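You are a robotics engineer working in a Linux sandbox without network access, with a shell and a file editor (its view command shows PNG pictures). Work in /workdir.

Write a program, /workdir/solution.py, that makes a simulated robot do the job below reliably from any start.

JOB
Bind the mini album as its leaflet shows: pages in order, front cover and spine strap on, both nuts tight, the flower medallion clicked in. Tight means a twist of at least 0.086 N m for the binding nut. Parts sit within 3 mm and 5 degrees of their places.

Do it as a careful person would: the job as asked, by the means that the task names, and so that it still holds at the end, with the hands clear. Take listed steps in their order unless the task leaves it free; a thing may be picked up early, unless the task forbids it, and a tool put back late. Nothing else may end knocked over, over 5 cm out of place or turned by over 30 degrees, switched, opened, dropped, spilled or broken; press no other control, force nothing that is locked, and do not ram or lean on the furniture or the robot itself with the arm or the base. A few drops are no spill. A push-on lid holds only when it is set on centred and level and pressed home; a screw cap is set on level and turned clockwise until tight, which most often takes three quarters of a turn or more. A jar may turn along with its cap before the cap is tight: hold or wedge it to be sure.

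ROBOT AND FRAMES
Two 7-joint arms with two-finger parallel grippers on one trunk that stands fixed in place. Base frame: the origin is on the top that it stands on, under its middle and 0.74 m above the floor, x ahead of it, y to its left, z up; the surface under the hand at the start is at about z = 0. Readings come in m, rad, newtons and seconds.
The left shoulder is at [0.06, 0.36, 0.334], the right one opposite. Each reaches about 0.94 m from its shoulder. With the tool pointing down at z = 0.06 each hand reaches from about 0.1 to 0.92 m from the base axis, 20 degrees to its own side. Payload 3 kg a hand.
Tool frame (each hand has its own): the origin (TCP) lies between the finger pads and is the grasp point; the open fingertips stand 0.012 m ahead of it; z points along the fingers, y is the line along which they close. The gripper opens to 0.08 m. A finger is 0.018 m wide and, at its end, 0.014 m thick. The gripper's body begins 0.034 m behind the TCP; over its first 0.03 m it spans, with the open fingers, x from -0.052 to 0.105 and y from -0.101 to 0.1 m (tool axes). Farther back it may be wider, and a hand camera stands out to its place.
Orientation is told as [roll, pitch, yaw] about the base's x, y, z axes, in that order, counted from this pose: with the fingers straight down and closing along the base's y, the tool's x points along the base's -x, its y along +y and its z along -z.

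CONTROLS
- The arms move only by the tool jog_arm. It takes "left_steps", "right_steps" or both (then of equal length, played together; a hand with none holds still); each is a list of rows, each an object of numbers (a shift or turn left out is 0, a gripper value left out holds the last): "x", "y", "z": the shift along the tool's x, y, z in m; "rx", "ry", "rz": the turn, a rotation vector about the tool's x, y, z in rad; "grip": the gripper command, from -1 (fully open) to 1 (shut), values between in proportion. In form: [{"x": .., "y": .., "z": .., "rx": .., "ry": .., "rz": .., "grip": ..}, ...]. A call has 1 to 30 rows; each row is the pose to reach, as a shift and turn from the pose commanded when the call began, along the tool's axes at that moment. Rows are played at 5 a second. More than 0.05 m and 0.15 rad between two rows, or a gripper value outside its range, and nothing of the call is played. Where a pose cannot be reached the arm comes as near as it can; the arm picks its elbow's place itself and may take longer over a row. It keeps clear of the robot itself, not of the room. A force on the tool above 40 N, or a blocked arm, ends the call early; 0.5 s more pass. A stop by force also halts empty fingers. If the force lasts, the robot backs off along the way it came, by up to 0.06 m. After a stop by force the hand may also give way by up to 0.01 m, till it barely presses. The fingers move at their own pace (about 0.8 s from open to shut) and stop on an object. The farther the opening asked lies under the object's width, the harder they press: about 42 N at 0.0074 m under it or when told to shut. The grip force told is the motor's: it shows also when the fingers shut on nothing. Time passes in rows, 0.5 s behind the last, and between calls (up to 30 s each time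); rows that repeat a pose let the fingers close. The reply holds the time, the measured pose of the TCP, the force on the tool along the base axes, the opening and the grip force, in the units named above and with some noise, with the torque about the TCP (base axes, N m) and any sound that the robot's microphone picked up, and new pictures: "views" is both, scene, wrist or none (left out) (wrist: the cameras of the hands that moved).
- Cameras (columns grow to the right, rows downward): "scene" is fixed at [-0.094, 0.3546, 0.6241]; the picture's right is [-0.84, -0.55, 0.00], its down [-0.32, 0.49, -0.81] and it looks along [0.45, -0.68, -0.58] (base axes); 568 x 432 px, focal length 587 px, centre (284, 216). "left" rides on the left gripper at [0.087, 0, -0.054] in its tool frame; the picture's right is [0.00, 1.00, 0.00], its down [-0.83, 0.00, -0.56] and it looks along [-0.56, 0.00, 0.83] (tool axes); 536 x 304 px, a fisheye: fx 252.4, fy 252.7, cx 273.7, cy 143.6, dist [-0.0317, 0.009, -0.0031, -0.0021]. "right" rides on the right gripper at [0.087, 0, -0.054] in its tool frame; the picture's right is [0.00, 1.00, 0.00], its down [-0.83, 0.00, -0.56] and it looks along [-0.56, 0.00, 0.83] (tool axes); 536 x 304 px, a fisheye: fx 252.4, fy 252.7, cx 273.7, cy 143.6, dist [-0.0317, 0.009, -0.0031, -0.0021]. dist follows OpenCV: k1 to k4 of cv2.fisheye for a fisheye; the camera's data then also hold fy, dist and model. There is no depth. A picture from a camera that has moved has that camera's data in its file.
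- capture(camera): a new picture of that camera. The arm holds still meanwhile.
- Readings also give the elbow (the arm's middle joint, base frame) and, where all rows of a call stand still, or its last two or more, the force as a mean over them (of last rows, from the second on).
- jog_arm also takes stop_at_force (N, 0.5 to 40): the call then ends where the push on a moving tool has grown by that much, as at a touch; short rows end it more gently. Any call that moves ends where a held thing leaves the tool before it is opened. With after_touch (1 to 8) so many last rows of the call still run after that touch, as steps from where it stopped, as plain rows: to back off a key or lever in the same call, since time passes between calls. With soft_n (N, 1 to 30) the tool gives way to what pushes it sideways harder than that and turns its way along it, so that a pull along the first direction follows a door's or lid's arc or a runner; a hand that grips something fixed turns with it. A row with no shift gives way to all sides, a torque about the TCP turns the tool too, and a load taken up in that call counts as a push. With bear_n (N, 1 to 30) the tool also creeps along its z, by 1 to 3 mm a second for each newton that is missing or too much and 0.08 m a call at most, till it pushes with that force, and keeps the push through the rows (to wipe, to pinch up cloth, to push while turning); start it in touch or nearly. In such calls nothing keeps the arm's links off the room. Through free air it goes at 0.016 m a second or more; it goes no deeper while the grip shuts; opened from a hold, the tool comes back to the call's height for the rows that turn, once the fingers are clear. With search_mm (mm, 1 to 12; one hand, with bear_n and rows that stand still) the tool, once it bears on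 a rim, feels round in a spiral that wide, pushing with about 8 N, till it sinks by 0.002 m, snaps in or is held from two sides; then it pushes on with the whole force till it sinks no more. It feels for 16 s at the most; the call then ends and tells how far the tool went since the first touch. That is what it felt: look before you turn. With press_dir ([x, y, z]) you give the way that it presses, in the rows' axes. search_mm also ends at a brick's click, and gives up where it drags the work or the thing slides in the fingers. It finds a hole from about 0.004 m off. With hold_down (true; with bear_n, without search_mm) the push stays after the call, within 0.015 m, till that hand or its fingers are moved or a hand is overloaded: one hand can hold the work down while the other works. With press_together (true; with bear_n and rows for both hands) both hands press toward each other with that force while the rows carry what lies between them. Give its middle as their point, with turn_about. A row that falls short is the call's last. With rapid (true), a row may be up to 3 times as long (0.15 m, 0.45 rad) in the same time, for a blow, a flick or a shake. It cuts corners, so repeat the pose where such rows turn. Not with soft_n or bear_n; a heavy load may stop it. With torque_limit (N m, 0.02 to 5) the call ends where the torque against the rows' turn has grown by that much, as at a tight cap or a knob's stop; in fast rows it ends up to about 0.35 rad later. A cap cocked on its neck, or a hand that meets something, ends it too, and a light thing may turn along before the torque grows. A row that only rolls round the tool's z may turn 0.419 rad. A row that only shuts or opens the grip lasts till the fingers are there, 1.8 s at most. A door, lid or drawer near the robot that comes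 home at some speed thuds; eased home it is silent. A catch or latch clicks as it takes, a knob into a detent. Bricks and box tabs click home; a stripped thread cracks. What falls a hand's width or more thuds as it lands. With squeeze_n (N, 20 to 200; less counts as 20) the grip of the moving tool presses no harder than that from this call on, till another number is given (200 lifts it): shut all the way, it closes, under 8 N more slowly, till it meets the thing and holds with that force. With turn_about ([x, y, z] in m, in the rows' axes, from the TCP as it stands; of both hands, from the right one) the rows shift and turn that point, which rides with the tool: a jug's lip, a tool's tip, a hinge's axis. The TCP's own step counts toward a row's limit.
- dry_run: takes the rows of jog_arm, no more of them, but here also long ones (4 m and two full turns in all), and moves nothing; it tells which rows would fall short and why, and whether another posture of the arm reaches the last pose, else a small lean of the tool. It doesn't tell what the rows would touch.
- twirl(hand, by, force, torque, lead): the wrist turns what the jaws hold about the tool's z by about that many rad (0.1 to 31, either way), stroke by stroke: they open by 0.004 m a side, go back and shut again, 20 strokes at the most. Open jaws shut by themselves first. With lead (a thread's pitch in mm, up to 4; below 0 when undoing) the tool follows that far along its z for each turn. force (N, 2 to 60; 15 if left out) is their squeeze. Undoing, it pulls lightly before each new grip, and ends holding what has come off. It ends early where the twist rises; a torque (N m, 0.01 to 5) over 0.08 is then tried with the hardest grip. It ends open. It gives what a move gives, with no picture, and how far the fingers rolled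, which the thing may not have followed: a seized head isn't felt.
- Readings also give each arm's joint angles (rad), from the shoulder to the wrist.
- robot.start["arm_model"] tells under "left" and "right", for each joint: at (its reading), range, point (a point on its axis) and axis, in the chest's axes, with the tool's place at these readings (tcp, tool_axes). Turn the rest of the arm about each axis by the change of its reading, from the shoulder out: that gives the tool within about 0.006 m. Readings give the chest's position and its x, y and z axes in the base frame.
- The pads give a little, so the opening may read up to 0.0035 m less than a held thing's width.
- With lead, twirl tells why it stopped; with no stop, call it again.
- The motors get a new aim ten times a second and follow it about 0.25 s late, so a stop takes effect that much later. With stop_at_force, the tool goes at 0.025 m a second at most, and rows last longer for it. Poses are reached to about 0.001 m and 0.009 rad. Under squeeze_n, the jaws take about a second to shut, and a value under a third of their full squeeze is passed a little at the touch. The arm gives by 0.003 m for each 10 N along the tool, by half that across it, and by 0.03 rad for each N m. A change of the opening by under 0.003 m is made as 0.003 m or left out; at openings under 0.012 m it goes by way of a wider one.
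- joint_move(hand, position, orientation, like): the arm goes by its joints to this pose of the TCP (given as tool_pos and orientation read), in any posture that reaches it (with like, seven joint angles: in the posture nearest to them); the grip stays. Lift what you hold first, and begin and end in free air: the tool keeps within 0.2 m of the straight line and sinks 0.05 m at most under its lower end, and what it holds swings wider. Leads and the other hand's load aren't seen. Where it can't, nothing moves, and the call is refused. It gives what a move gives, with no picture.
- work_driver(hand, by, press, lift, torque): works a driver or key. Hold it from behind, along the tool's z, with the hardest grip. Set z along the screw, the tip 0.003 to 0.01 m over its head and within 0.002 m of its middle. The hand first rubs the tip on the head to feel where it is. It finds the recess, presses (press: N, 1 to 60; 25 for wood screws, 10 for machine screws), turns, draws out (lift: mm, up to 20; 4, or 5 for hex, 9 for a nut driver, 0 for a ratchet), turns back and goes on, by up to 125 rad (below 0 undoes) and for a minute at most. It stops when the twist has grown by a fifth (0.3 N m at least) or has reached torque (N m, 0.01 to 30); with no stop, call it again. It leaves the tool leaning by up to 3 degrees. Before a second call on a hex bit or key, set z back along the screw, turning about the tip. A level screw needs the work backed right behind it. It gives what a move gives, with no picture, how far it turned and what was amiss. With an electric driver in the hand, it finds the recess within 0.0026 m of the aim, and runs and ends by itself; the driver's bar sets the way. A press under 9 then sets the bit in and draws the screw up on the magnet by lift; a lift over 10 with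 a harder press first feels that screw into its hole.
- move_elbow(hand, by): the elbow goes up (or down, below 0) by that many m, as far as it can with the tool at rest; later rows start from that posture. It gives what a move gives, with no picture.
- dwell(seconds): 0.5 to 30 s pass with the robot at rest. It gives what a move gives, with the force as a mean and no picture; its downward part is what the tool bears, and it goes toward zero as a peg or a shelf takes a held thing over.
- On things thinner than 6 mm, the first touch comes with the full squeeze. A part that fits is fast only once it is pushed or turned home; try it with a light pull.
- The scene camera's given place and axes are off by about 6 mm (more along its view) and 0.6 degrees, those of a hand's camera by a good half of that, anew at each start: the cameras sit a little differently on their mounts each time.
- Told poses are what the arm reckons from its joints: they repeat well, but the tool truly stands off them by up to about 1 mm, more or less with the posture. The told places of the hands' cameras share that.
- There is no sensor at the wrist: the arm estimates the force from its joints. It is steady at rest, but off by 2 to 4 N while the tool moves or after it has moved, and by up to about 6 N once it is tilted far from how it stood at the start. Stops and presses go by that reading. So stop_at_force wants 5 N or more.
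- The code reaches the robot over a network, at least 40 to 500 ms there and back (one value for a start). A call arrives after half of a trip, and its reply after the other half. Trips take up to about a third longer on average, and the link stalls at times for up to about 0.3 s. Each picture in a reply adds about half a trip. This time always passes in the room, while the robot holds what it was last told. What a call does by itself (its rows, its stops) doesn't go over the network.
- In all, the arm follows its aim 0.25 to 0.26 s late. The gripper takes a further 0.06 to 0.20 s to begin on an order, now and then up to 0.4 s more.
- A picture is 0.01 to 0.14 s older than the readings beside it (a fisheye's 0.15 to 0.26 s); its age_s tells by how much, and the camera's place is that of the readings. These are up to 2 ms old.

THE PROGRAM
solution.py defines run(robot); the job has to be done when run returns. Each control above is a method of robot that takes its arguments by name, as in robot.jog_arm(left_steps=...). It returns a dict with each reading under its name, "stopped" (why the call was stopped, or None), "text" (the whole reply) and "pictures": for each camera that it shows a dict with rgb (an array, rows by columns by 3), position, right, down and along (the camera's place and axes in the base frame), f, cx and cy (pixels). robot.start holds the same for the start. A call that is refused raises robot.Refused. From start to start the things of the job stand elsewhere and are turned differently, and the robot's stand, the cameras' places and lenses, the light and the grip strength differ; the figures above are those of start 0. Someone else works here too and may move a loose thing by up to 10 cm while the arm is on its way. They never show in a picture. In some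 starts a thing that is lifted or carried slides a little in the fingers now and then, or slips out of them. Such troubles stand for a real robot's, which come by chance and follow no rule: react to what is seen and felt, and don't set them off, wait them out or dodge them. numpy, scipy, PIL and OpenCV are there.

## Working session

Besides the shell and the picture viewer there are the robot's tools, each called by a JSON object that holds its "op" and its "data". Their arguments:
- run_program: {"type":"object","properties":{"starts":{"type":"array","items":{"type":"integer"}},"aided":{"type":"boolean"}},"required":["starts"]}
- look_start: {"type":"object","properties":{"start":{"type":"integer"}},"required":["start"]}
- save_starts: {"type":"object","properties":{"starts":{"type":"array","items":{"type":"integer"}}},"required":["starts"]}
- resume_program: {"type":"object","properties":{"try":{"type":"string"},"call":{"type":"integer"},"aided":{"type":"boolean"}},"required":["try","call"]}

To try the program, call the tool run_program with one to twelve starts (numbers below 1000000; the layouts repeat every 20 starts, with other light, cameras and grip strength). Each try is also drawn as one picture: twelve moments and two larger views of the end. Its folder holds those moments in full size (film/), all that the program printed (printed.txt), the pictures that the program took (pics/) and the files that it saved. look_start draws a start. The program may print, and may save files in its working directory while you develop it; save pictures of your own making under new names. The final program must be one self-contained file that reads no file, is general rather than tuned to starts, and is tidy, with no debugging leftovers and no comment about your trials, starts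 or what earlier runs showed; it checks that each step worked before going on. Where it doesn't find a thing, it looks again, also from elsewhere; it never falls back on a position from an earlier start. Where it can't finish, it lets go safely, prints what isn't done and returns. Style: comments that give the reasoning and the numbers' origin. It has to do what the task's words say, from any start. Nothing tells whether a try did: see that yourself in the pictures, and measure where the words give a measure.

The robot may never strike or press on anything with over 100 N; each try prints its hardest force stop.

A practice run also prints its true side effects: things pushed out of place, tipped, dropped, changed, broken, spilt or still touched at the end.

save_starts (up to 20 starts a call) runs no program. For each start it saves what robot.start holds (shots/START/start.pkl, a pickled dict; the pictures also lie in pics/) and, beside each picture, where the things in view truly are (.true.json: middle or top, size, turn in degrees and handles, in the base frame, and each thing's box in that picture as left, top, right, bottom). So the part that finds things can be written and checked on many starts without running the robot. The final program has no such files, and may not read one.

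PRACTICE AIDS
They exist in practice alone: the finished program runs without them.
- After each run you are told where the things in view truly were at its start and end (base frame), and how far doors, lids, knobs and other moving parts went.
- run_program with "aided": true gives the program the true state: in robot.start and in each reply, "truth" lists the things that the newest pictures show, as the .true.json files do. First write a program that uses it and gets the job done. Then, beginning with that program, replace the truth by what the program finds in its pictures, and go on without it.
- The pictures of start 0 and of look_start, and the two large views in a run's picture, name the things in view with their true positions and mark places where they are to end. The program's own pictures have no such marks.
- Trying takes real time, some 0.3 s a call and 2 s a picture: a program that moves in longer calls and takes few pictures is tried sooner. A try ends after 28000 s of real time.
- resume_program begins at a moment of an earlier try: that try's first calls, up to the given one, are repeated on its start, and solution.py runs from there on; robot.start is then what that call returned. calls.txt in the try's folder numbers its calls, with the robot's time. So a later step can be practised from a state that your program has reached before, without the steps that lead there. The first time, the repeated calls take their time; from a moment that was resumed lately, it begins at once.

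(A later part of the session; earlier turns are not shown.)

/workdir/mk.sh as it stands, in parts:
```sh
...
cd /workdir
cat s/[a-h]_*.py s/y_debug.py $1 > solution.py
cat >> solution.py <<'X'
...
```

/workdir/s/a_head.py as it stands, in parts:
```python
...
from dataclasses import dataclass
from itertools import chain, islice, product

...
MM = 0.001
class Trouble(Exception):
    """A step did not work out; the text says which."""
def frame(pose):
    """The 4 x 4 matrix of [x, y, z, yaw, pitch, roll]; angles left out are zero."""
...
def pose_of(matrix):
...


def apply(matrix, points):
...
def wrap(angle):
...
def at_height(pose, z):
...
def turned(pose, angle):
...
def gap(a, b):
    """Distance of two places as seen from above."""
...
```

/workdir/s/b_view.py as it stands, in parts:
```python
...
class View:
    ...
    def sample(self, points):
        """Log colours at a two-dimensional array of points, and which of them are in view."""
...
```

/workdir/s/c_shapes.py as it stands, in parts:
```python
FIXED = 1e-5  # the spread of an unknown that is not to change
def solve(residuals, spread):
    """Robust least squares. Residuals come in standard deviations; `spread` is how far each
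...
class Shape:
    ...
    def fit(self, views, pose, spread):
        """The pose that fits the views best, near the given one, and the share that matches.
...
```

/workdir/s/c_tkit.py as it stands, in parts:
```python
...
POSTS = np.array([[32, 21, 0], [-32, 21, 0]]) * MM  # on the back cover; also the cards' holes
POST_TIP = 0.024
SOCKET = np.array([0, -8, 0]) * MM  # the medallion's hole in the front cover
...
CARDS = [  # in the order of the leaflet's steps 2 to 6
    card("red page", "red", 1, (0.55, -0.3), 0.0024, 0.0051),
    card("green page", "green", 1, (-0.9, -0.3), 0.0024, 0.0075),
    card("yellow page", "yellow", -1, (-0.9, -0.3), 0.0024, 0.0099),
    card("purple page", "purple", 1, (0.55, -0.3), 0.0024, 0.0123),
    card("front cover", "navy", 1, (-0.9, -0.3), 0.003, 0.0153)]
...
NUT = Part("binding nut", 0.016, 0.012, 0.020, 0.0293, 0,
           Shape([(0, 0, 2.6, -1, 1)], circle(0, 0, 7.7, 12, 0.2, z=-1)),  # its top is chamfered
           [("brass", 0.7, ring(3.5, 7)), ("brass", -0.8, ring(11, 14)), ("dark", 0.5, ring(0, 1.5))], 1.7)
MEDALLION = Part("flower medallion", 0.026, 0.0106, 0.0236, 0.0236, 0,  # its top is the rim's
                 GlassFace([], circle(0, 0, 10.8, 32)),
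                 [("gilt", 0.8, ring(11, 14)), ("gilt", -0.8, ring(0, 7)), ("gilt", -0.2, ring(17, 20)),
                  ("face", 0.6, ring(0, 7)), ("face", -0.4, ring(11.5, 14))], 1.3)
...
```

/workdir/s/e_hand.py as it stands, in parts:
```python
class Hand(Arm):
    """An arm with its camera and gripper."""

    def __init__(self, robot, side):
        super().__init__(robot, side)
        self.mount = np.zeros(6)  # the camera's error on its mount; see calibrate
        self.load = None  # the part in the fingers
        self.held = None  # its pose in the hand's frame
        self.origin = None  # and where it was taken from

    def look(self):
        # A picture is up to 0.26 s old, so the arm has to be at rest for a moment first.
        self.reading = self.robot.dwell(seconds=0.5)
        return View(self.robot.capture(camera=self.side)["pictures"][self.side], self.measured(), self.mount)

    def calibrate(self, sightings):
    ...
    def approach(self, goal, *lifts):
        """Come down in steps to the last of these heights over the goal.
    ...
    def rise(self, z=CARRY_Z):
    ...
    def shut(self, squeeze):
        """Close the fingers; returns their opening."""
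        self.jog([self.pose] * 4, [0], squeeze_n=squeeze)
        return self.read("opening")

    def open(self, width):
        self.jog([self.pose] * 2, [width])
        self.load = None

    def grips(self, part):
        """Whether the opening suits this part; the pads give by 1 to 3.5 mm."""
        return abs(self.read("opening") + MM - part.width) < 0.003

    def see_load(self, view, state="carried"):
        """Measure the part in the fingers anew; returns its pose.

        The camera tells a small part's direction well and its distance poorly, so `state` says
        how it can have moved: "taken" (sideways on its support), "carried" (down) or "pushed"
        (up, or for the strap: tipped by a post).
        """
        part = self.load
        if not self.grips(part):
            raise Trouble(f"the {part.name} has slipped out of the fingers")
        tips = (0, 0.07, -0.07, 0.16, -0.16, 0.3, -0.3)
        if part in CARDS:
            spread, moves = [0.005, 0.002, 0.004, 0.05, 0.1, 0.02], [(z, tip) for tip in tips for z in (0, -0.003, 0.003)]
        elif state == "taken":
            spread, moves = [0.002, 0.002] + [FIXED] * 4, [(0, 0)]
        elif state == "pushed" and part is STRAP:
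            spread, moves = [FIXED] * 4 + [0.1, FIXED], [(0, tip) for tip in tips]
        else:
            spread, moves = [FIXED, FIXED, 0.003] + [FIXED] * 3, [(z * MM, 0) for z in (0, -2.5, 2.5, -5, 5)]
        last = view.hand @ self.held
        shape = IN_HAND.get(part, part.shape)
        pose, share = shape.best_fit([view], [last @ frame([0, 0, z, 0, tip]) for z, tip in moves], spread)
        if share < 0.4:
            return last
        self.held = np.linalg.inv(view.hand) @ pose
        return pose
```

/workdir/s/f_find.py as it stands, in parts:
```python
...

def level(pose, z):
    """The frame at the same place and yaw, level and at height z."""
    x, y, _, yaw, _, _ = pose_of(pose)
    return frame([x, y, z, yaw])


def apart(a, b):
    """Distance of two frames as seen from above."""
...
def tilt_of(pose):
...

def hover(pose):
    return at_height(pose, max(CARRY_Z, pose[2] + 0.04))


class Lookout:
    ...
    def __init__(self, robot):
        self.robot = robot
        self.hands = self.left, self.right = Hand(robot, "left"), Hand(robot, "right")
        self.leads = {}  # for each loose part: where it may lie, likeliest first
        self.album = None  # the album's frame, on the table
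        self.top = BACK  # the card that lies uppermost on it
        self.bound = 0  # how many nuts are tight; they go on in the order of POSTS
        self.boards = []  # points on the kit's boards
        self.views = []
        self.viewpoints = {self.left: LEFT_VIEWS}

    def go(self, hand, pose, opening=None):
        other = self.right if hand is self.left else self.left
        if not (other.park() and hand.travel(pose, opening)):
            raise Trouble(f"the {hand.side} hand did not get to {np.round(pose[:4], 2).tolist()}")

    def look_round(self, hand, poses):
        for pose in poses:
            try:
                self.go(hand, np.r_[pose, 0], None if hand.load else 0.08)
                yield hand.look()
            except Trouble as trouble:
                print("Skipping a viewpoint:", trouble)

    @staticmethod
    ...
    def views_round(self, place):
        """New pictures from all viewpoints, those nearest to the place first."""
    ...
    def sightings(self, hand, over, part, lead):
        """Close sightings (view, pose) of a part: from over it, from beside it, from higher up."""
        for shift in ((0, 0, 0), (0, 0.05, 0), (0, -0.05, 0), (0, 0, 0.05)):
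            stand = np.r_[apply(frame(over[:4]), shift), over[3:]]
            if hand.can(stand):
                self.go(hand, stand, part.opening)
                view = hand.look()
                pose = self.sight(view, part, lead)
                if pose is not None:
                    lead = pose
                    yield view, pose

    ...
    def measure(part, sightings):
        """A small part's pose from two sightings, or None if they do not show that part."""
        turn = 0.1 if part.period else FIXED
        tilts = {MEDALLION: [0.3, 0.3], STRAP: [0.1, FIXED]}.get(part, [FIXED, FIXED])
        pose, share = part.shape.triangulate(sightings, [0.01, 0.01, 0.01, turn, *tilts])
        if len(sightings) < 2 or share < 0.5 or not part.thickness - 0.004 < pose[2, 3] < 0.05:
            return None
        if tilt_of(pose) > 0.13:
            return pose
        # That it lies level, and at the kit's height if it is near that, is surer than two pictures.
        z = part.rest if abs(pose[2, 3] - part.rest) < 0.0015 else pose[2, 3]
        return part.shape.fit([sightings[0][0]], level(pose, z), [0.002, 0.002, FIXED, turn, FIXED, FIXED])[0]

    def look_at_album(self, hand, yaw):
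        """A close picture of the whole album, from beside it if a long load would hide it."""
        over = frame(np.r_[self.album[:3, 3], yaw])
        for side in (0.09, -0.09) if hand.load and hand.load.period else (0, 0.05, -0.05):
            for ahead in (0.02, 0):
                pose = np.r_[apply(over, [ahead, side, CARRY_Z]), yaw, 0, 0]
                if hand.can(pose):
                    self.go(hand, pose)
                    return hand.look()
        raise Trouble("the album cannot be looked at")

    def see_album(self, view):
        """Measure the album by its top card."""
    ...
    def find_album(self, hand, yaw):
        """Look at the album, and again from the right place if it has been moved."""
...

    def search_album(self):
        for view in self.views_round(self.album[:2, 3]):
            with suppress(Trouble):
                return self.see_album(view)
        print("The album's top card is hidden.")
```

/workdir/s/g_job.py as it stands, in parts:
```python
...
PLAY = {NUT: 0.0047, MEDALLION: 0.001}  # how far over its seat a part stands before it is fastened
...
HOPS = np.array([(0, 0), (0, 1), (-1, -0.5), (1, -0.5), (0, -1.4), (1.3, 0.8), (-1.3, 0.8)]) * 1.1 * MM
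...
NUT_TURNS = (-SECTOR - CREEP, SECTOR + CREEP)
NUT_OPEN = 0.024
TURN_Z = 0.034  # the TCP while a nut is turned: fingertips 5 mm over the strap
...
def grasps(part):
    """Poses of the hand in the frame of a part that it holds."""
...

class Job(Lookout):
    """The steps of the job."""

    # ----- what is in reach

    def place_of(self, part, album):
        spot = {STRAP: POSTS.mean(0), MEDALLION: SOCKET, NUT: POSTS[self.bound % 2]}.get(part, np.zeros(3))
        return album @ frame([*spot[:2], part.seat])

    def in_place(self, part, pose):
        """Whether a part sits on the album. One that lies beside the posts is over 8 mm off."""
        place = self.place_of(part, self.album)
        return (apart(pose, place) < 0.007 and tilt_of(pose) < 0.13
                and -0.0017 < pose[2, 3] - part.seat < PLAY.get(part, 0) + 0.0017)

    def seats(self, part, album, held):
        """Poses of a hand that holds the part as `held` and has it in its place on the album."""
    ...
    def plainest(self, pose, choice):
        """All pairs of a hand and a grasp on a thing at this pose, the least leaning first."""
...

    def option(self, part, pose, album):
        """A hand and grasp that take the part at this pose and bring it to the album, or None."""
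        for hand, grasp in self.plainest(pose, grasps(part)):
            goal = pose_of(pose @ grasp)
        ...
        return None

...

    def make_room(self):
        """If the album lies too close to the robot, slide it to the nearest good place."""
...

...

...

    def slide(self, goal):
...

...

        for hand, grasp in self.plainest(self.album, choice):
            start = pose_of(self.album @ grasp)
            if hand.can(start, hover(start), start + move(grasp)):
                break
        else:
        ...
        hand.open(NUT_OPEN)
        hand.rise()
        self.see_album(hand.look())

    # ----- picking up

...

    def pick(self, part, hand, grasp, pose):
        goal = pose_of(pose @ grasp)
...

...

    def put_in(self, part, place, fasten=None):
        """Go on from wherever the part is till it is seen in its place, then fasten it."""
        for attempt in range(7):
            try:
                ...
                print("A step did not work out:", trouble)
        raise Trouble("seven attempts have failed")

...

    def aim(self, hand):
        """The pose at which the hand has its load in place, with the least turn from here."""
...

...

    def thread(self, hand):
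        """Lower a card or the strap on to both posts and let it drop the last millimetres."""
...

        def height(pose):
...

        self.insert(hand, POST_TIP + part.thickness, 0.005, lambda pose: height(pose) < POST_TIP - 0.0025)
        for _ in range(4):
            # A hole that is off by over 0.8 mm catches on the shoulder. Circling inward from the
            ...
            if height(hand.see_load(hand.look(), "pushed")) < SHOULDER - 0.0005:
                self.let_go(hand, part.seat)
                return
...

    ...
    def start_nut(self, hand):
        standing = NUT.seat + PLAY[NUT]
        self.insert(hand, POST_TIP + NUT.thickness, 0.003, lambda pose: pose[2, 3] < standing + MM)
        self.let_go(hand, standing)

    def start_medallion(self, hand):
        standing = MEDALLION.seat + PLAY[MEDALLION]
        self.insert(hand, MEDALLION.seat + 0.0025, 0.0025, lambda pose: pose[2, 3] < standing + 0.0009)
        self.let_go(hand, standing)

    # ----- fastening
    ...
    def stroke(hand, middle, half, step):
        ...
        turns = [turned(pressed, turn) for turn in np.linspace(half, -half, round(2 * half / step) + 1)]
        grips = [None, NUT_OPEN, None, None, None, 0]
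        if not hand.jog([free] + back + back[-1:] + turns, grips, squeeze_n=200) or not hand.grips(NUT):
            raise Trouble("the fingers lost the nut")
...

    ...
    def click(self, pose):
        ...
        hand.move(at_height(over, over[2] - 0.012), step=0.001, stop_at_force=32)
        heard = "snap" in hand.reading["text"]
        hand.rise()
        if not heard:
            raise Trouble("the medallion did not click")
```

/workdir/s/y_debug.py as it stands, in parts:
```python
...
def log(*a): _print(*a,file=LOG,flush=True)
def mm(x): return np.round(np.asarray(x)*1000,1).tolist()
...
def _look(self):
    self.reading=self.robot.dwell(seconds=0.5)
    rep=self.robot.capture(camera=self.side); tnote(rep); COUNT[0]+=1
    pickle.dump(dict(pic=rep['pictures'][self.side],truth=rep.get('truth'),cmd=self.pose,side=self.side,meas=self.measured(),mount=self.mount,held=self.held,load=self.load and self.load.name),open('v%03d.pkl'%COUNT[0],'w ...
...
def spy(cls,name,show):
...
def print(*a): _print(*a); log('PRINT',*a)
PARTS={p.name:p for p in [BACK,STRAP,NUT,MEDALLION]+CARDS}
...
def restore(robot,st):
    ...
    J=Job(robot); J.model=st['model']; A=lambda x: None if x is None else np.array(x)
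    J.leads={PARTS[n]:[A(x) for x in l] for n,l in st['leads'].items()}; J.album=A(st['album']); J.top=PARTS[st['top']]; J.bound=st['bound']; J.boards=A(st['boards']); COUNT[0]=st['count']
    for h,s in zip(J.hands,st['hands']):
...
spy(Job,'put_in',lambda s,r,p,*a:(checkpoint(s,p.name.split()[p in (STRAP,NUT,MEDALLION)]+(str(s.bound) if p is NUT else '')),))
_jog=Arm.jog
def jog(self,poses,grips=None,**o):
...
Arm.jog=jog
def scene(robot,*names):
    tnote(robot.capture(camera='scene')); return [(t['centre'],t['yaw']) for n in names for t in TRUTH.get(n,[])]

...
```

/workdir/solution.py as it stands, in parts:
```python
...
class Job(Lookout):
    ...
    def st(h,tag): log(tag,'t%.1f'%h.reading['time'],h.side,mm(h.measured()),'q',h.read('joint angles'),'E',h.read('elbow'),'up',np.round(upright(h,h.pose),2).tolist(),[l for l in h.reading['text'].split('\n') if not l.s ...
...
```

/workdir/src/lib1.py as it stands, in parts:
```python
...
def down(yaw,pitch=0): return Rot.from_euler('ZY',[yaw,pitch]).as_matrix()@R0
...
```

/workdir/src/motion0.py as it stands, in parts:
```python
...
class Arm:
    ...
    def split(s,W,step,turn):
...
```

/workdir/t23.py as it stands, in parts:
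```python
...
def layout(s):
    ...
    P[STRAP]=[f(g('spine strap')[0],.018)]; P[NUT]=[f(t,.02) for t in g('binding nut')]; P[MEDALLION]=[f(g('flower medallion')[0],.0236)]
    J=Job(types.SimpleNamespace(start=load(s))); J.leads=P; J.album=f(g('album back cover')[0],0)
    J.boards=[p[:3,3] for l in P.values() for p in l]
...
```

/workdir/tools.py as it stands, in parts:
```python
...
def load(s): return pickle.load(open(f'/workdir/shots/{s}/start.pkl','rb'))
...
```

```bash
cd /workdir; rm -rf s_old3; cp -r s s_old3
cat > s/d_motion.py <<'E'

# ---------------------------------------------------------------------------------------- arms

TOOL_AXES = np.diag([-1.0, 1.0, -1.0])  # the tool's axes at yaw = pitch = roll = 0
CARRY_Z = 0.065  # a held part clears the tallest kit part (0.035) and has little way to fall
HIGH_Z = 0.17  # fingertips clear the glue brush (0.122) of the kit next door
PARK_Z = 0.5
TIPS = 0.012  # the fingertips stand this far ahead of the TCP
TOUCH = 8  # N; the force reading is off by up to 4 N in motion
# Shares of the safety margins. A plan keeps all of them, so that it still holds when things have
# shifted by some millimetres.
AMPLE, SCANT = 1.0, 0.25
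# Lowest corners of the camera and of the gripper's body, from the robot's data sheet; the body's
# rounded front counts as 0.01 less.
BODY = np.array([[-0.105, 0, 0.042], [-0.05, 0.05, 0.04], [-0.05, -0.05, 0.04],
                 [0, 0.1, 0.034], [0, -0.1, 0.034], [0.042, 0, 0.034]])


class Arm:
    """One arm: its kinematics, routes that the robot has checked, and moves to given poses."""

    def __init__(self, robot, side):
        self.robot, self.side, self.reading = robot, side, robot.start
        model = robot.start["arm_model"][side]
        chest = np.array(robot.start["chest position"])
        self.zero, self.limits = np.array(model["at"]), np.array(model["range"])
        self.axes, self.pivots = np.array(model["axis"]), np.array(model["point"]) + chest
        self.tcp, self.tool = np.array(model["tcp"]) + chest, np.array(model["tool_axes"]).T
        self.base = self.pivots[0, :2]
        self.row = None  # frame of the leftmost card on the rails, once it has been seen
        self.load = None  # the part in the fingers
        self.pose = self.unwind(self.measured())  # the commanded pose, which rows start from

    def read(self, name):
        return self.reading[f"{self.side}_{name}"]

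    def measured(self):
        return np.r_[self.read("tool_pos"), self.read("orientation")[::-1]]

    # ----- what the arm can do

    def wrist_roll(self, pose):
        """Joint 7 for this pose, with the elbow upright and the tool about vertical."""
        away = pose[:2] - self.base
        return self.axes[0, 2] * (np.arctan2(away[1], away[0]) - pose[3])

    def unwind(self, pose):
        """The same pose with the one yaw, of those a full turn apart, that suits joint 7."""
        pose = np.array(pose, float)
        off = self.wrist_roll(pose) - self.limits[6].mean()
        pose[3] += self.axes[0, 2] * (off - wrap(off))
        return pose

    def forward(self, joints):
        """TCP, tool axes, and each joint's axis and pivot at these joint angles."""
        turns = Rotation.from_rotvec(self.axes * (joints - self.zero)[:, None]).as_matrix()
        turn, shift, axes, pivots = np.eye(3), np.zeros(3), [], []
        for axis, pivot, own in zip(self.axes, self.pivots, turns):
            axes.append(turn @ axis)
            pivots.append(turn @ pivot + shift)
            shift, turn = turn @ (pivot - own @ pivot) + shift, turn @ own
        return turn @ self.tcp + shift, turn @ self.tool, np.array(axes), np.array(pivots)

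    def posture(self, pose):
        """Joint angles for this pose with the elbow upright (joint 3 at zero), or None."""
        roll = self.wrist_roll(pose)
        joints = np.array([roll + self.axes[0, 2] * pose[3], 0.3, 0, 2.0, 0, 1.0, roll])
        wanted, free = frame(pose)[:3, :3] @ TOOL_AXES, [0, 1, 3, 4, 5, 6]
        for _ in range(25):
            tcp, tool, axes, pivots = self.forward(joints)
            miss = np.r_[pose[:3] - tcp, Rotation.from_matrix(wanted @ tool.T).as_rotvec()]
            if np.linalg.norm(miss) < 2 * MM:
                return joints
            jacobian = np.c_[np.cross(axes, tcp - pivots), axes].T[:, free]
            step = np.linalg.solve(jacobian.T @ jacobian + 1e-4 * np.eye(6), jacobian.T @ miss)
            joints[free] += step * min(1, 0.5 / np.abs(step).max())
        return None

    def at_ease(self, pose, spare):
        """Whether no joint is near its end, where the elbow would swing out, blind to the room."""
        joints = self.posture(pose)
        if joints is None:
            return False
        room = np.minimum(joints - self.limits[:, 0], self.limits[:, 1] - joints)
        return room.min() > 0.06 * spare and room[6] > 0.15 + 0.1 * spare and joints[3] > 0.5 + 0.1 * spare

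    def has_room(self, pose, spare):
        """Whether the hand keeps clear of the robot, of the posts' tips and of the tall things."""
        body, wrist = apply(frame(pose), BODY), apply(frame(pose), [0, 0, 0.27])
        other, margin = self.base * [1, -1], 0.005 * spare
        # The radii round the mast and the arms' bases are those at which the robot refuses a move.
        pillars = [([wrist], other, 0.205), ([pose], (0, 0), 0.105)]
        if pose[2] < HIGH_Z:
            pillars += [(body, (0, 0), 0.035), (body, self.base, 0.11), (body, other, 0.11)]
        if body[:, 2].min() < 0.02 + margin or any(gap(point, centre) < radius + margin
                                                   for points, centre, radius in pillars for point in points):
            return False
        if self.row is None:
            return True
        # The leaflet leans away from 0.074 beyond the cards' middles, by 27 degrees. The glue
        # brush stands from 0.1 left of the row.
        x, y, _ = apply(np.linalg.inv(self.row), body).T + margin
        z = body[:, 2]
        return bool(np.all((x < 0.065 + 0.5 * z) & ((y < 0.09) | (x < 0.008) | (z > 0.135))))

    def can(self, first, *others, spare=SCANT):
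        """Whether the hand can take the first pose, and go on from it to each of the others."""
        shift = self.unwind(first) - first
        return all(self.has_room(pose, spare) and self.at_ease(pose + shift, spare) for pose in (first, *others))

    # ----- moves

    def rows(self, poses):
        """Rows for jog_arm; a turn keeps growing beyond half a turn instead of flipping."""
        axes = frame(self.pose)[:3, :3] @ TOOL_AXES
        rows, last = [], np.zeros(3)
        for pose in poses:
            turn = Rotation.from_matrix(axes.T @ frame(pose)[:3, :3] @ TOOL_AXES).as_rotvec()
            other = turn * (1 - 2 * np.pi / max(np.linalg.norm(turn), 1e-9))
            last = min(turn, other, key=lambda t: np.linalg.norm(t - last))
            values = np.r_[axes.T @ (pose[:3] - self.pose[:3]), last]
            rows.append(dict(zip(("x", "y", "z", "rx", "ry", "rz"), map(float, values))))
        return rows

    def drive(self, control, goal, **arguments):
        """Call a control that moves the hand; returns whether it got to the goal without a stop."""
        try:
            self.reading = control(**arguments)
        except self.robot.Refused as refusal:
            raise Trouble(f"the robot refuses a move: {refusal}") from refusal
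        # A press may leave the tool some millimetres short of its aim, but never sideways.
        done = not self.reading["stopped"] and gap(self.measured(), goal) < 6 * MM
        done = done and abs(self.measured()[2] - goal[2]) < 15 * MM
        self.pose = np.array(goal, float) if done else self.unwind(self.measured())
        return done

    def jog(self, poses, openings=(), **options):
        """Play up to 30 poses, the first ones with these openings (None keeps the last)."""
        rows = self.rows(poses)
        for row, opening in zip(rows, openings):
            if opening is not None:
                row["grip"] = float(np.clip(1 - 2 * opening / 0.08, -1, 1))
        return self.drive(self.robot.jog_arm, poses[-1], **{self.side + "_steps": rows}, **options)

    def move(self, *goals, step=0.04, opening=None, **options):
        """Straight moves through the goals, in rows of at most `step` and 0.13 rad."""
        poses, last = [], self.pose
        for goal in goals:
            change = np.array(goal) - last
            count = int(np.ceil(max(np.linalg.norm(change[:3]) / step, np.linalg.norm(change[3:]) / 0.13)))
            poses += [last + change * (i + 1) / count for i in range(count)]
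            last = np.array(goal, float)
        poses.append(last)
        return all(self.jog(poses[i:i + 30], [opening], **options) for i in range(0, len(poses), 30))

    # ----- routes

    def clear(self, poses):
        """The robot's own word on whether it can follow these poses without meeting itself."""
        try:
            reply = self.robot.dry_run(**{self.side + "_steps": self.rows(poses)})
        except self.robot.Refused:
            return False
        return "fall short" not in reply["text"]

    def ways(self, goal, z):
        """Ways to the goal: up to z, across and down. They differ in where the hand turns, and in
        how far they bulge away from the mast and from the arm's own base."""
        a, b = at_height(self.pose, max(self.pose[2], z)), at_height(goal, max(goal[2], z))
        for wide, bulge, (begin, end) in product((0, 0.05), (0, 0.06), ((0.5, 1), (0.25, 0.75), (0.25, 0.5))):
            # The hand is 0.2 m wide, so it turns on the part of the way that is farther from the
            # leaflets, which stand beyond the pages.
            if a[0] < b[0]:
                begin, end = 1 - end, 1 - begin
            radius = min(0.33, gap(a, self.base), gap(b, self.base)) + wide
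            way = [a]
            for part in (0.25, 0.5, 0.75):
                place = a[:3] + part * (b[:3] - a[:3])
                place[0] += np.clip(0.27 - place[0], 0, bulge)  # never up to the pages
                away = place[:2] - self.base
                place[:2] = self.base + away * max(1, radius / np.linalg.norm(away))
                share = np.clip((part - begin) / (end - begin), 0, 1)
                way.append(np.r_[place, a[3:] + share * (b[3:] - a[3:])])
            yield way + [b, goal]

    def arrive(self, done):
        if not done:
            raise Trouble(f"the {self.side} hand stopped on its way ({self.reading['stopped']})")
        return True

    def glide(self, goal, opening):
        """Go by rows, as low as may be."""
        low = np.clip(max(self.pose[2], goal[2]), CARRY_Z, HIGH_Z)
        for way in chain(self.ways(goal, low), self.ways(goal, HIGH_Z)):
            if self.can(*way[:0:-1]) and self.clear(way):
                return self.arrive(self.move(*way, opening=opening))
        return False

    def above(self, pose):
        """Up to 0.12 m over the pose, as far as the arm gets there."""
        higher = (at_height(pose, min(pose[2] + lift, PARK_Z)) for lift in (0.04, 0.08, 0.12))
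        return [pose, *takewhile(self.can, higher)][-1]

    def swing(self, goal, opening):
        """Go up, across by the joints, and down. That sets the elbow upright again."""
        start, end = self.above(self.pose), self.above(goal)
        first, last = self.posture(start), self.posture(end)
        for joints in np.linspace(self.read("joint angles") if first is None else first, last, 12)[1:]:
            tcp, tool, _, _ = self.forward(joints)
            pose = np.r_[tcp, Rotation.from_matrix(tool @ TOOL_AXES).as_euler("ZYX")]
            if pose[2] < CARRY_Z - 0.005 or not self.has_room(pose, 0):
                return False
        self.arrive(self.move(start))
        self.arrive(self.drive(self.robot.joint_move, end, hand=self.side, position=end[:3].tolist(),
                               orientation=wrap(end[:2:-1]).tolist(), like=last.tolist()))
        return self.arrive(self.move(goal, opening=opening))

    def travel(self, goal, opening=None):
        """Go to a pose by a checked route; returns False, without moving, if there is none.

        Under rows the elbow drifts aside, toward the walls, most of all where the upper arm passes
        the vertical on its way to or from the parking place.
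        """
        goal = self.unwind(goal)
        drifted = abs(self.read("joint angles")[2]) > 0.5 and self.load is None and gap(self.pose, goal) > 0.1
        high = max(self.pose[2], goal[2]) > PARK_Z - 0.1
        routes = (self.swing, self.glide) if drifted or high else (self.glide, self.swing)
        return self.can(goal) and any(route(goal, opening) for route in routes)

    def park(self):
        """Out of the other arm's way: high up, straight ahead of the own shoulder."""
        home = np.r_[0.40, self.base[1], PARK_Z, 0, 0, 0]
        return np.linalg.norm(self.pose - home) < 0.01 or self.travel(home)
E
python - <<'E'
import re
def sub(f,a,b,n=1):
    s=open(f).read(); assert s.count(a)>=1,(f,a); open(f,'w').write(s.replace(a,b) if n==0 else s.replace(a,b,n))
sub('s/a_head.py','chain, islice, product','chain, islice, product, takewhile')
f='s/e_hand.py'
sub(f,'''    def __init__(self, robot, side):
        super().__init__(robot, side)
        self.mount = np.zeros(6)  # the camera's error on its mount; see calibrate
        self.load = None  # the part in the fingers
        self.held = None  # its pose in the hand's frame
        self.origin = None  # and where it was taken from
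''','''    def __init__(self, robot, side, leads):
        super().__init__(robot, side)
        self.leads = leads  # where loose parts may lie; the hand adds those that it lets go
        self.mount = np.zeros(6)  # the camera's error on its mount; see calibrate
        self.held = None  # the load's pose in the hand's frame
        self.origin = None  # and where it was taken from
        self.snapped = False  # whether a snap was heard during one of its moves

    def drive(self, control, goal, **arguments):
        done = super().drive(control, goal, **arguments)
        self.snapped = self.snapped or "snap" in self.reading["text"]
        self.check_load()
        return done

    def check_load(self):
        part = self.load
        if part and not self.grips(part):
            self.let_go(part.thickness)
            raise Trouble(f"the {part.name} has slipped out of the fingers")
''')
sub(f,'''        self.reading = self.robot.dwell(seconds=0.5)
''','''        self.reading = self.robot.dwell(seconds=0.5)
        self.check_load()
''')
sub(f,'''        """Close the fingers; returns their opening."""
        self.jog([self.pose] * 4, [0], squeeze_n=squeeze)
        return self.read("opening")
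''','''        self.jog([self.pose] * 4, [0], squeeze_n=squeeze)
''')
sub(f,'''        self.jog([self.pose] * 2, [width])
        self.load = None
''','''        self.jog([self.pose] * 2, [width])

    def let_go(self, z):
        """Open the fingers, and note that their load should now lie under them at height z."""
        part, self.load = self.load, None
        self.leads[part].insert(0, level(frame(self.measured()) @ self.held, z))
        self.open(part.opening)
        self.rise()
''')
sub(f,'''        """Whether the opening suits this part; the pads give by 1 to 3.5 mm."""
        return abs(self.read("opening") + MM - part.width) < 0.003
''','''        """Whether the fingers press, at an opening that suits this part; the pads give by 1 to 3.5 mm."""
        return abs(self.read("opening") + MM - part.width) < 0.003 and self.read("finger_force") > 8
''')
sub(f,'''        if not self.grips(part):
            raise Trouble(f"the {part.name} has slipped out of the fingers")
        tips''','''        tips''')
sub(f,'''[0.002, 0.002] + [FIXED] * 4, [(0, 0)]''','''[0.0005, 0.002, 0.0005] + [FIXED] * 3, [(0, 0)]''')
sub(f,'''"taken" (sideways on its support), "carried" (down) or "pushed"
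        (up, or for the strap: tipped by a post).''','''"taken" (to the middle between the fingers), "carried" (down) or
        "pushed" (up, or for the strap: tipped by a post).''')
f='s/f_find.py'
s=open(f).read()
a=s.index('def level('); b=s.index('def hover(')
geo=s[a:b]; s=s[:a]+s[b:]; open(f,'w').write(s)
open('s/a_head.py','a').write('\n'+geo.rstrip('\n')+'\n\n') if False else None
h=open('s/a_head.py').read().rstrip('\n'); open('s/a_head.py','w').write(h+'\n\n\n'+geo.rstrip('\n')+'\n\n')
sub(f,'''        self.hands = self.left, self.right = Hand(robot, "left"), Hand(robot, "right")
        self.leads = {}  # for each loose part: where it may lie, likeliest first
''','''        self.leads = {}  # for each loose part: where it may lie, likeliest first
        self.hands = self.left, self.right = [Hand(robot, side, self.leads) for side in ("left", "right")]
''')
sub(f,'''    def go(self, hand, pose, opening=None):
        other = self.right if hand is self.left else self.left
        if not (other.park() and hand.travel(pose, opening)):
            raise Trouble(f"the {hand.side} hand did not get to {np.round(pose[:4], 2).tolist()}")

    def look_round(self, hand, poses):
        for pose in poses:
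            try:
                self.go(hand, np.r_[pose, 0], None if hand.load else 0.08)
                yield hand.look()
            except Trouble as trouble:
                print("Skipping a viewpoint:", trouble)
''','''    def reach(self, hand, pose, opening=None):
        """Bring a hand to a pose, with the other one parked; returns whether there is a way."""
        other = self.right if hand is self.left else self.left
        return hand.can(pose) and other.park() and hand.travel(pose, opening)

    def go(self, hand, pose, opening=None):
        if not self.reach(hand, pose, opening):
            raise Trouble(f"the {hand.side} hand has no way to {np.round(pose[:4], 2).tolist()}")

    def look_round(self, hand, poses):
        for pose in poses:
            if self.reach(hand, np.r_[pose, 0], 0.08):
                yield hand.look()
''')
sub(f,'''            stand = np.r_[apply(frame(over[:4]), shift), over[3:]]
            if hand.can(stand):
                self.go(hand, stand, part.opening)
''','''            if self.reach(hand, np.r_[apply(frame(over[:4]), shift), over[3:]], part.opening):
''')
sub(f,'''        # That it lies level, and at the kit's height if it is near that, is surer than two pictures.
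        z = part.rest if abs(pose[2, 3] - part.rest) < 0.0015 else pose[2, 3]
        return part.shape.fit([sightings[0][0]], level(pose, z), [0.002, 0.002, FIXED, turn, FIXED, FIXED])[0]
''','''        # That it lies level is surer than the small tilt which two pictures tell.
        views = [view for view, _ in sightings]
        return part.shape.fit(views, level(pose, pose[2, 3]), [0.002, 0.002, 0.002, turn, FIXED, FIXED])[0]
''')
sub(f,'''        over = frame(np.r_[self.album[:3, 3], yaw])
        for side in (0.09, -0.09) if hand.load and hand.load.period else (0, 0.05, -0.05):
            for ahead in (0.02, 0):
                pose = np.r_[apply(over, [ahead, side, CARRY_Z]), yaw, 0, 0]
                if hand.can(pose):
                    self.go(hand, pose)
                    return hand.look()
''','''        sides = (0.09, -0.09) if hand.load and hand.load.period else (0, 0.05, -0.05)
        for turn, side, ahead in product((0, -0.6, 0.6, -1.2, 1.2), sides, (0.02, 0)):
            stand = apply(frame(np.r_[self.album[:3, 3], yaw + turn]), [ahead, side, CARRY_Z])
            if self.reach(hand, np.r_[stand, yaw + turn, 0, 0]):
                return hand.look()
''')
sub(f,'''    def search_album(self):
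        for view in self.views_round(self.album[:2, 3]):
            with suppress(Trouble):
                return self.see_album(view)
        print("The album's top card is hidden.")
''','''    def search_album(self):
        """Look for the album where it was, then all round. A fallen part may hide it."""
        with suppress(Trouble):
            self.find_album(self.left, 0)
            return
        for view in self.views_round(self.album[:2, 3]):
            with suppress(Trouble):
                self.see_album(view)
                return
''')
f='s/g_job.py'
sub(f,'''class Job(Lookout):
    """The steps of the job."""
''','''class Job(Lookout):
    """The steps of the job."""

    hemmed = None  # the part round which the fingers found no room last time
    loose = None  # a part that seems to be in its place, but could not be fastened there
''')
sub(f,'''        place = self.place_of(part, self.album)
        return (apart(pose, place) < 0.007 and tilt_of(pose) < 0.13
                and -0.0017 < pose[2, 3] - part.seat < PLAY.get(part, 0) + 0.0017)
''','''        over = pose[2, 3] - part.seat
        return (apart(pose, self.place_of(part, self.album)) < 0.007 and tilt_of(pose) < 0.13 and over > -0.0017
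                and (over < PLAY.get(part, 0) + 0.0017 or part is NUT) and part is not self.loose)
''')
s=open(f).read()
a=s.index('    def option(self'); b=s.index('    def make_room')
s=s[:a]+'''    def option(self, part, pose, album, spares=(AMPLE, SCANT)):
        """A hand and grasp that take the part at this pose and bring it to the album, or None."""
        for spare, (hand, grasp) in product(spares, self.plainest(pose, grasps(part))):
            def fits(goal):
                return hand.can(goal, hover(goal), spare=spare)

            if fits(pose_of(pose @ grasp)) and any(map(fits, self.seats(part, album, np.linalg.inv(grasp)))):
                return hand, grasp
        return None

    def upright(self, spot, album, turns=(), spares=(AMPLE, SCANT)):
        """A hand and its pose upright over a spot of the album, from which it can make these turns."""
        choice = [frame([*spot[:2], TURN_Z, yaw]) for yaw in (0, np.pi)]
        for spare, (hand, grasp) in product(spares, self.plainest(album, choice)):
            pose = hand.unwind(pose_of(album @ grasp))
            if hand.can(pose, hover(pose), *(turned(pose, turn) for turn in turns), spare=spare):
                return hand, pose
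        raise Trouble("no hand reaches the album where it lies")

    def workable(self, album):
        """Whether the steps that are left can be done with the album at this pose."""
        try:
            self.upright(SOCKET, album, (), [AMPLE])
            for post in POSTS[self.bound:]:
                self.upright(post, album, NUT_TURNS, [AMPLE])
        except Trouble:
            return False
        return all(self.option(card, lead, album, [AMPLE]) for card in CARDS for lead in self.leads.get(card, [])[:1])

'''+s[b:]
a=s.index('    def pick(self'); b=s.index('    def put_in')
s=s[:a]+'''    def drag(self, hand, part, pose):
        """Drag a fallen part with the fingertips to where the top is bare all round it."""
        view, ground = hand.look(), level(pose, 0)
        size = np.array([0.05 if part.period else part.width / 2, part.width / 2]) + 0.005
        room = np.maximum(size, part.opening / 2 + 0.02)  # a finger is 14 mm thick
        grid = np.dstack([*np.meshgrid(*np.linspace(-room, room, 30).T), np.zeros((30, 30))])

        def cost(shift):
            shades, seen = view.sample(apply(ground, grid + shift))
            grey = seen & (np.abs(np.diff(shades)).max(2) < 0.15)  # card, wood and felt have over 0.2
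            return 1.5 * np.linalg.norm(shift) - np.mean(grey | (np.abs(grid + shift)[..., :2] < size).all(2))

        over, steps = np.r_[pose[:2, 3], pose[2, 3] + TIPS + 0.015, hand.pose[3:]], np.linspace(-0.06, 0.06, 13)
        for shift in sorted((np.array([x, y, 0]) for x, y in product(steps, steps) if gap((x, y), (0, 0)) > 0.012),
                            key=cost):
            move = np.r_[ground[:3, :3] @ shift, 0, 0, 0]
            if hand.can(over + move) and self.option(part, frame(move) @ pose, self.album):
                self.go(hand, over, 0.004)
                hand.move(at_height(over, over[2] - 0.02), step=0.002, stop_at_force=TOUCH)
                pressed = at_height(hand.pose, hand.measured()[2] - 0.002)  # about 6 N
                hand.move(pressed, pressed + move, step=0.005, stop_at_force=2 * TOUCH)
                hand.rise()
                self.leads[part][0] = frame(move) @ pose
                return

    def pick(self, part, hand, grasp, pose):
        goal = pose_of(pose @ grasp)
        self.go(hand, hover(goal))
        with suppress(Trouble):
            hand.move(hand.approach(goal, 0.02, 0.01, 0.005), step=0.0015, stop_at_force=TOUCH)
        # The ground stops the fingers 2.6 mm short round a fallen page; another card, 5.3 mm.
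        short = hand.measured()[2] - goal[2]
        if short > 0.004:
            hand.rise()
            if self.hemmed is part:
                self.drag(hand, part, pose)
            self.hemmed = None if self.hemmed is part else part
            raise Trouble(f"the fingers have no room round the {part.name}")
        if short > 0.001:  # they must not close while they bear on something
            hand.move(at_height(hand.pose, hand.measured()[2] + 0.0003))
        hand.shut(20)
        if not hand.grips(part):
            hand.open(part.opening)
            raise Trouble(f"the fingers missed the {part.name}")
        self.leads[part].pop(0)
        self.hemmed = self.loose = None
        hand.load, hand.held, hand.origin = part, np.linalg.inv(frame(hand.measured())) @ pose, pose
        if part not in CARDS:  # the pads square up the strap, and a round part has no yaw of its own
            hand.held = hand.held @ frame([0, 0, 0, pose_of(np.linalg.inv(hand.held))[3]])
            hand.origin = frame(hand.measured()) @ hand.held
        hand.see_load(hand.look(), "taken")
        hand.rise()

    def free_hands(self):
        """Put a held part back where it was, and lift the open fingers clear."""
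        for hand in self.hands:
            if hand.load:
                goal = pose_of(hand.origin @ np.linalg.inv(hand.held))
                hand.rise()
                there = self.reach(hand, hover(goal))
                hand.move(at_height(hand.pose, goal[2] + MM if there else TIPS), step=0.003, stop_at_force=TOUCH)
                hand.let_go(hand.origin[2, 3])
            elif hand.pose[2] < CARRY_Z - MM:
                hand.open(max(hand.read("opening"), NUT_OPEN))
                hand.rise()

'''+s[b:]
a=s.index('    def aim(self'); b=s.index('    def thread')
s=s[:a]+'''    def choose_seat(self, hand):
        """A pose in reach at which the hand has its load in place, with the least turn from here."""
        poses = sorted(map(hand.unwind, self.seats(hand.load, self.album, hand.held)),
                       key=lambda pose: abs(pose[3] - hand.pose[3]))
        for spare, pose in product((AMPLE, SCANT), poses):
            if hand.can(pose, hover(pose), spare=spare):
                return pose
        raise Trouble(f"the {hand.side} hand does not reach the album")

    def aim(self, hand):
        """The pose at which the hand, turned as it is, has its load in place."""
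        return min(self.seats(hand.load, self.album, hand.held), key=lambda pose: abs(wrap(pose[3] - hand.pose[3])))

    def insert(self, hand, entry, depth, is_in, hops=HOPS):
        """Lower the load till it has entered its place; returns whether it has.

        Its top is at `entry` when it meets the album, and is lowered by `depth` from there.
        `is_in` judges its pose after that.
        """
        hand.see_load(self.find_album(hand, self.choose_seat(hand)[3]))
        self.go(hand, at_height(self.choose_seat(hand), CARRY_Z))
        lift = entry - hand.load.seat
        hand.approach(self.aim(hand), lift + 0.016)
        hand.see_load(hand.look())
        for hop in hops:
            hand.rise(self.aim(hand)[2] + lift + 0.008)
            goal = hand.approach(self.aim(hand) + np.r_[hop, np.zeros(4)], lift + 0.01, lift + 0.006, lift + 0.002)
            hand.move(at_height(goal, goal[2] + lift - depth), step=0.0012, stop_at_force=TOUCH)
            if is_in(hand.see_load(hand.look(), "pushed")):
                return True
        return False

'''+s[b:]
open(f,'w').write(s)
sub(f,'''        self.insert(hand, POST_TIP + part.thickness, 0.005, lambda pose: height(pose) < POST_TIP - 0.0025)
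''','''        if not self.insert(hand, POST_TIP + part.thickness, 0.005, lambda pose: height(pose) < POST_TIP - 0.0025):
            raise Trouble(f"the {part.name} does not find the posts")
''')
sub(f,'self.let_go(hand, part.seat)','hand.let_go(part.seat)')
sub(f,'''        standing = NUT.seat + PLAY[NUT]
        self.insert(hand, POST_TIP + NUT.thickness, 0.003, lambda pose: pose[2, 3] < standing + MM)
        self.let_go(hand, standing)
''','''        # On its post the nut stands only 2 mm lower than on the post's tip, and its thread would
        # carry the album off. So in doubt it is let go there too; the next look tells.
        standing = NUT.seat + PLAY[NUT]
        self.insert(hand, POST_TIP + NUT.thickness, 0.003, lambda pose: pose[2, 3] < standing + 0.0011, HOPS[:4])
        hand.let_go(standing)
''')
sub(f,'''        self.insert(hand, MEDALLION.seat + 0.0025, 0.0025, lambda pose: pose[2, 3] < standing + 0.0009)
        self.let_go(hand, standing)
''','''        if not self.insert(hand, MEDALLION.seat + 0.0025, 0.0025,
                           lambda pose: hand.snapped or pose[2, 3] < standing + 0.0009):
            raise Trouble("the medallion does not find its hole")
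        hand.let_go(standing)
''')
sub(f,'''        heard = "snap" in hand.reading["text"]
        hand.rise()
        if not heard:
''','''        hand.rise()
        if not (self.left.snapped or self.right.snapped):
            self.loose = MEDALLION
''')
sub(f,"grips = [None, NUT_OPEN, None, None, None, 0]","openings = [None, NUT_OPEN, None, None, None, 0]")
sub(f,"+ turns, grips, squeeze_n","+ turns, openings, squeeze_n")
sub(f,'range(7)','range(10)'); sub(f,'seven attempts','ten attempts')
sub(f,'''        for hand, grasp in self.plainest(self.album, choice):
            start = pose_of(self.album @ grasp)
            if hand.can(start, hover(start), start + move(grasp)):
''','''        for spare, (hand, grasp) in product((AMPLE, SCANT), self.plainest(self.album, choice)):
            start = pose_of(self.album @ grasp)
            end = start + move(grasp)
            if hand.can(start, hover(start), end, hover(end), spare=spare):
''')
f='s/y_debug.py'
sub(f,'''    self.reading=self.robot.dwell(seconds=0.5)
    rep=''','''    self.reading=self.robot.dwell(seconds=0.5); self.check_load()
    rep=''')
s=open(f).read()
a=s.index('_jog=Arm.jog'); b=s.index('def scene(')
s=s[:a]+'''_drive=Arm.drive
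HARD=['']
def drive(self,control,goal,**o):
    r=_drive(self,control,goal,**o)
    extra=[l for l in self.reading['text'].split('\\n') if not l.startswith(('left','right','chest','time','stop')) and l!=HARD[0]]
    for l in extra:
        if l.startswith('hardest'): HARD[0]=l
    if not r or extra: log('  JOG',r,(self.reading['stopped'] or '')[11:70],mm(goal),mm(self.measured()),self.read('contact_force'),extra)
    if 'like' in o: log('  SWING',self.side,mm(goal),'q3',self.read('joint angles')[2])
    return r
Arm.drive=drive
'''+s[b:]
s=s.replace("J.leads={PARTS[n]:[A(x) for x in l] for n,l in st['leads'].items()};","J.leads.update({PARTS[n]:[A(x) for x in l] for n,l in st['leads'].items()});")
s+='''spy(Job,'drag',lambda s,r,h,p,o:(p.name,mm(pose_of(o)),mm(pose_of(s.leads[p][0]))))
'''
open(f,'w').write(s)
sub('t23.py','J.leads=P;','J.leads.update(P);')
E
grep -n "option\b\|\.can(" s/f_find.py s/g_job.py; python t23.py
```

```text
s/f_find.py:36:        return hand.can(pose) and other.park() and hand.travel(pose, opening)
s/g_job.py:64:        def cost(option):
s/g_job.py:65:            hand, grasp = option
s/g_job.py:71:    def option(self, part, pose, album, spares=(AMPLE, SCANT)):
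s/g_job.py:75:                return hand.can(goal, hover(goal), spare=spare)
s/g_job.py:86:            if hand.can(pose, hover(pose), *(turned(pose, turn) for turn in turns), spare=spare):
s/g_job.py:98:        return all(self.option(card, lead, album, [AMPLE]) for card in CARDS for lead in self.leads.get(card, [])[:1])
s/g_job.py:133:            if hand.can(start, hover(start), end, hover(end), spare=spare):
s/g_job.py:152:            option = self.option(part, lead, self.album)
s/g_job.py:153:            if option is None:
s/g_job.py:155:            hand, grasp = option
s/g_job.py:170:            if apart(pose, last) < 0.015 and change < 0.2 and hand.can(pose_of(pose @ grasp)):
s/g_job.py:207:            if hand.can(over + move) and self.option(part, frame(move) @ pose, self.album):
s/g_job.py:287:            if hand.can(pose, hover(pose), spare=spare):
L 0 SLIDE ('left', array([ 0.3 , -0.24,  0.06,  0.12,  0.  ,  0.  ])) by [0.02 0.   0.  ] 0.6s red:r2/-0.25 gre:l2 yel:l2 pur:l2 fro:l2 spi:l25 bin:l-143/-0.25 bin:l-143/-0.35 flo:l-5 S:l-173 S:l-173
L 1 0.0s red:l2 gre:l2 yel:l2 pur:l2 fro:l2 spi:l7 bin:l-97/-0.25 bin:l-105/-0.25 flo:l7 S:l-12 S:l-12
L 2 0.0s red:l0 gre:l0 yel:l0 pur:l0 fro:l0 spi:l21 bin:l-46/-0.25 bin:l-76/-0.25 flo:l6 S:l-184 S:l-184
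L 3 0.0s red:l0 gre:l0 yel:l0 pur:l0 fro:l0 spi:l-7 bin:l4 bin:l4 flo:l-7 S:l-24 S:l-24
L 4 0.0s red:l3 gre:l3 yel:l3 pur:l3 fro:l3 spi:l28 bin:l1 bin:l1 flo:l-2 S:r13 S:l-167
L 5 0.0s red:l2 gre:l2 yel:l2 pur:l2 fro:l2 spi:r-3 bin:l-36/-0.25 bin:l-50/-0.25 flo:l-3 S:l-12 S:l-192
L 6 0.0s red:l2 gre:l2 yel:l2 pur:l2 fro:l2 spi:l-10 bin:l-84/-0.25 bin:l-114/-0.25 flo:l5 S:r29 S:l-151
L 7 0.0s red:l-2 gre:l-2 yel:l-2 pur:l-2 fro:l-2 spi:l-36 bin:l-105/-0.25 bin:l-93/-0.25 flo:l-6 S:r-2 S:l-182
L 8 0.0s red:l3 gre:l3 yel:l3 pur:l3 fro:l3 spi:r-3 bin:l-61/-0.25 bin:l-95/-0.25 flo:l-3 S:r8 S:r8
L 9 0.1s red:r-2/0.30 gre:l178/0.30 yel:r-2/0.30 pur:r-2/0.30 fro:r-2/0.30 spi:l154/-0.25 bin:l3 bin:l-110/-0.25 flo:l4 S:l-107 S:l-107
L10 0.0s red:l0 gre:l0 yel:l0 pur:l0 fro:l0 spi:l21 bin:l-104/-0.25 bin:l-119/-0.25 flo:l6 S:l-178 S:l-178
L11 0.0s red:l-1 gre:l-1 yel:l-1 pur:l-1 fro:l-1 spi:r8 bin:l-102/-0.25 bin:l-116/-0.25 flo:l-7 S:l-25 S:l-25
L12 0.0s red:l-1 gre:l-1 yel:l-1 pur:l-1 fro:l-1 spi:l160/-0.25 bin:l-89/-0.25 bin:l-93/-0.25 flo:l85/-0.25 S:l-108 S:l-108
L13 0.0s red:l2 gre:l2 yel:l2 pur:l2 fro:l2 spi:l154/-0.25 bin:l-38/-0.25 bin:l-80/-0.35 flo:l4 S:l-162 S:r18
L14 SLIDE ('left', array([ 0.25, -0.29,  0.07, -1.64, -0.25,  0.  ])) by [0.1  0.04 0.  ] 2.9s red:r-3/0.30 gre:l-3 yel:r-3/0.30 pur:l-3 fro:l-3 spi:l27 bin:r3/0.55 bin:r-14/-0.25 flo:l-3 S:l-94 S:l-94
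L15 0.0s red:l0 gre:l0 yel:l0 pur:l0 fro:l0 spi:l4 bin:l-101/-0.25 bin:l-126/-0.25 flo:l5 S:l-5 S:l-185
L16 0.0s red:l4 gre:l4 yel:l4 pur:l4 fro:l4 spi:l4 bin:l6 bin:l6 flo:l3 S:l-9 S:l-9
L17 0.0s red:l3 gre:l3 yel:l3 pur:l3 fro:l3 spi:l-14 bin:l3 bin:l3 flo:l1 S:r1 S:l-179
L18 0.0s red:l-1 gre:l-1 yel:l-1 pur:l-1 fro:l-1 spi:r17 bin:l7 bin:l-98/-0.25 flo:l2 S:r8 S:l-172
L19 0.0s red:l-4 gre:l-4 yel:l-4 pur:l-4 fro:l-4 spi:r-20 bin:l-49/-0.25 bin:l-94/-0.25 flo:l85/-0.25 S:r10 S:l-170
```

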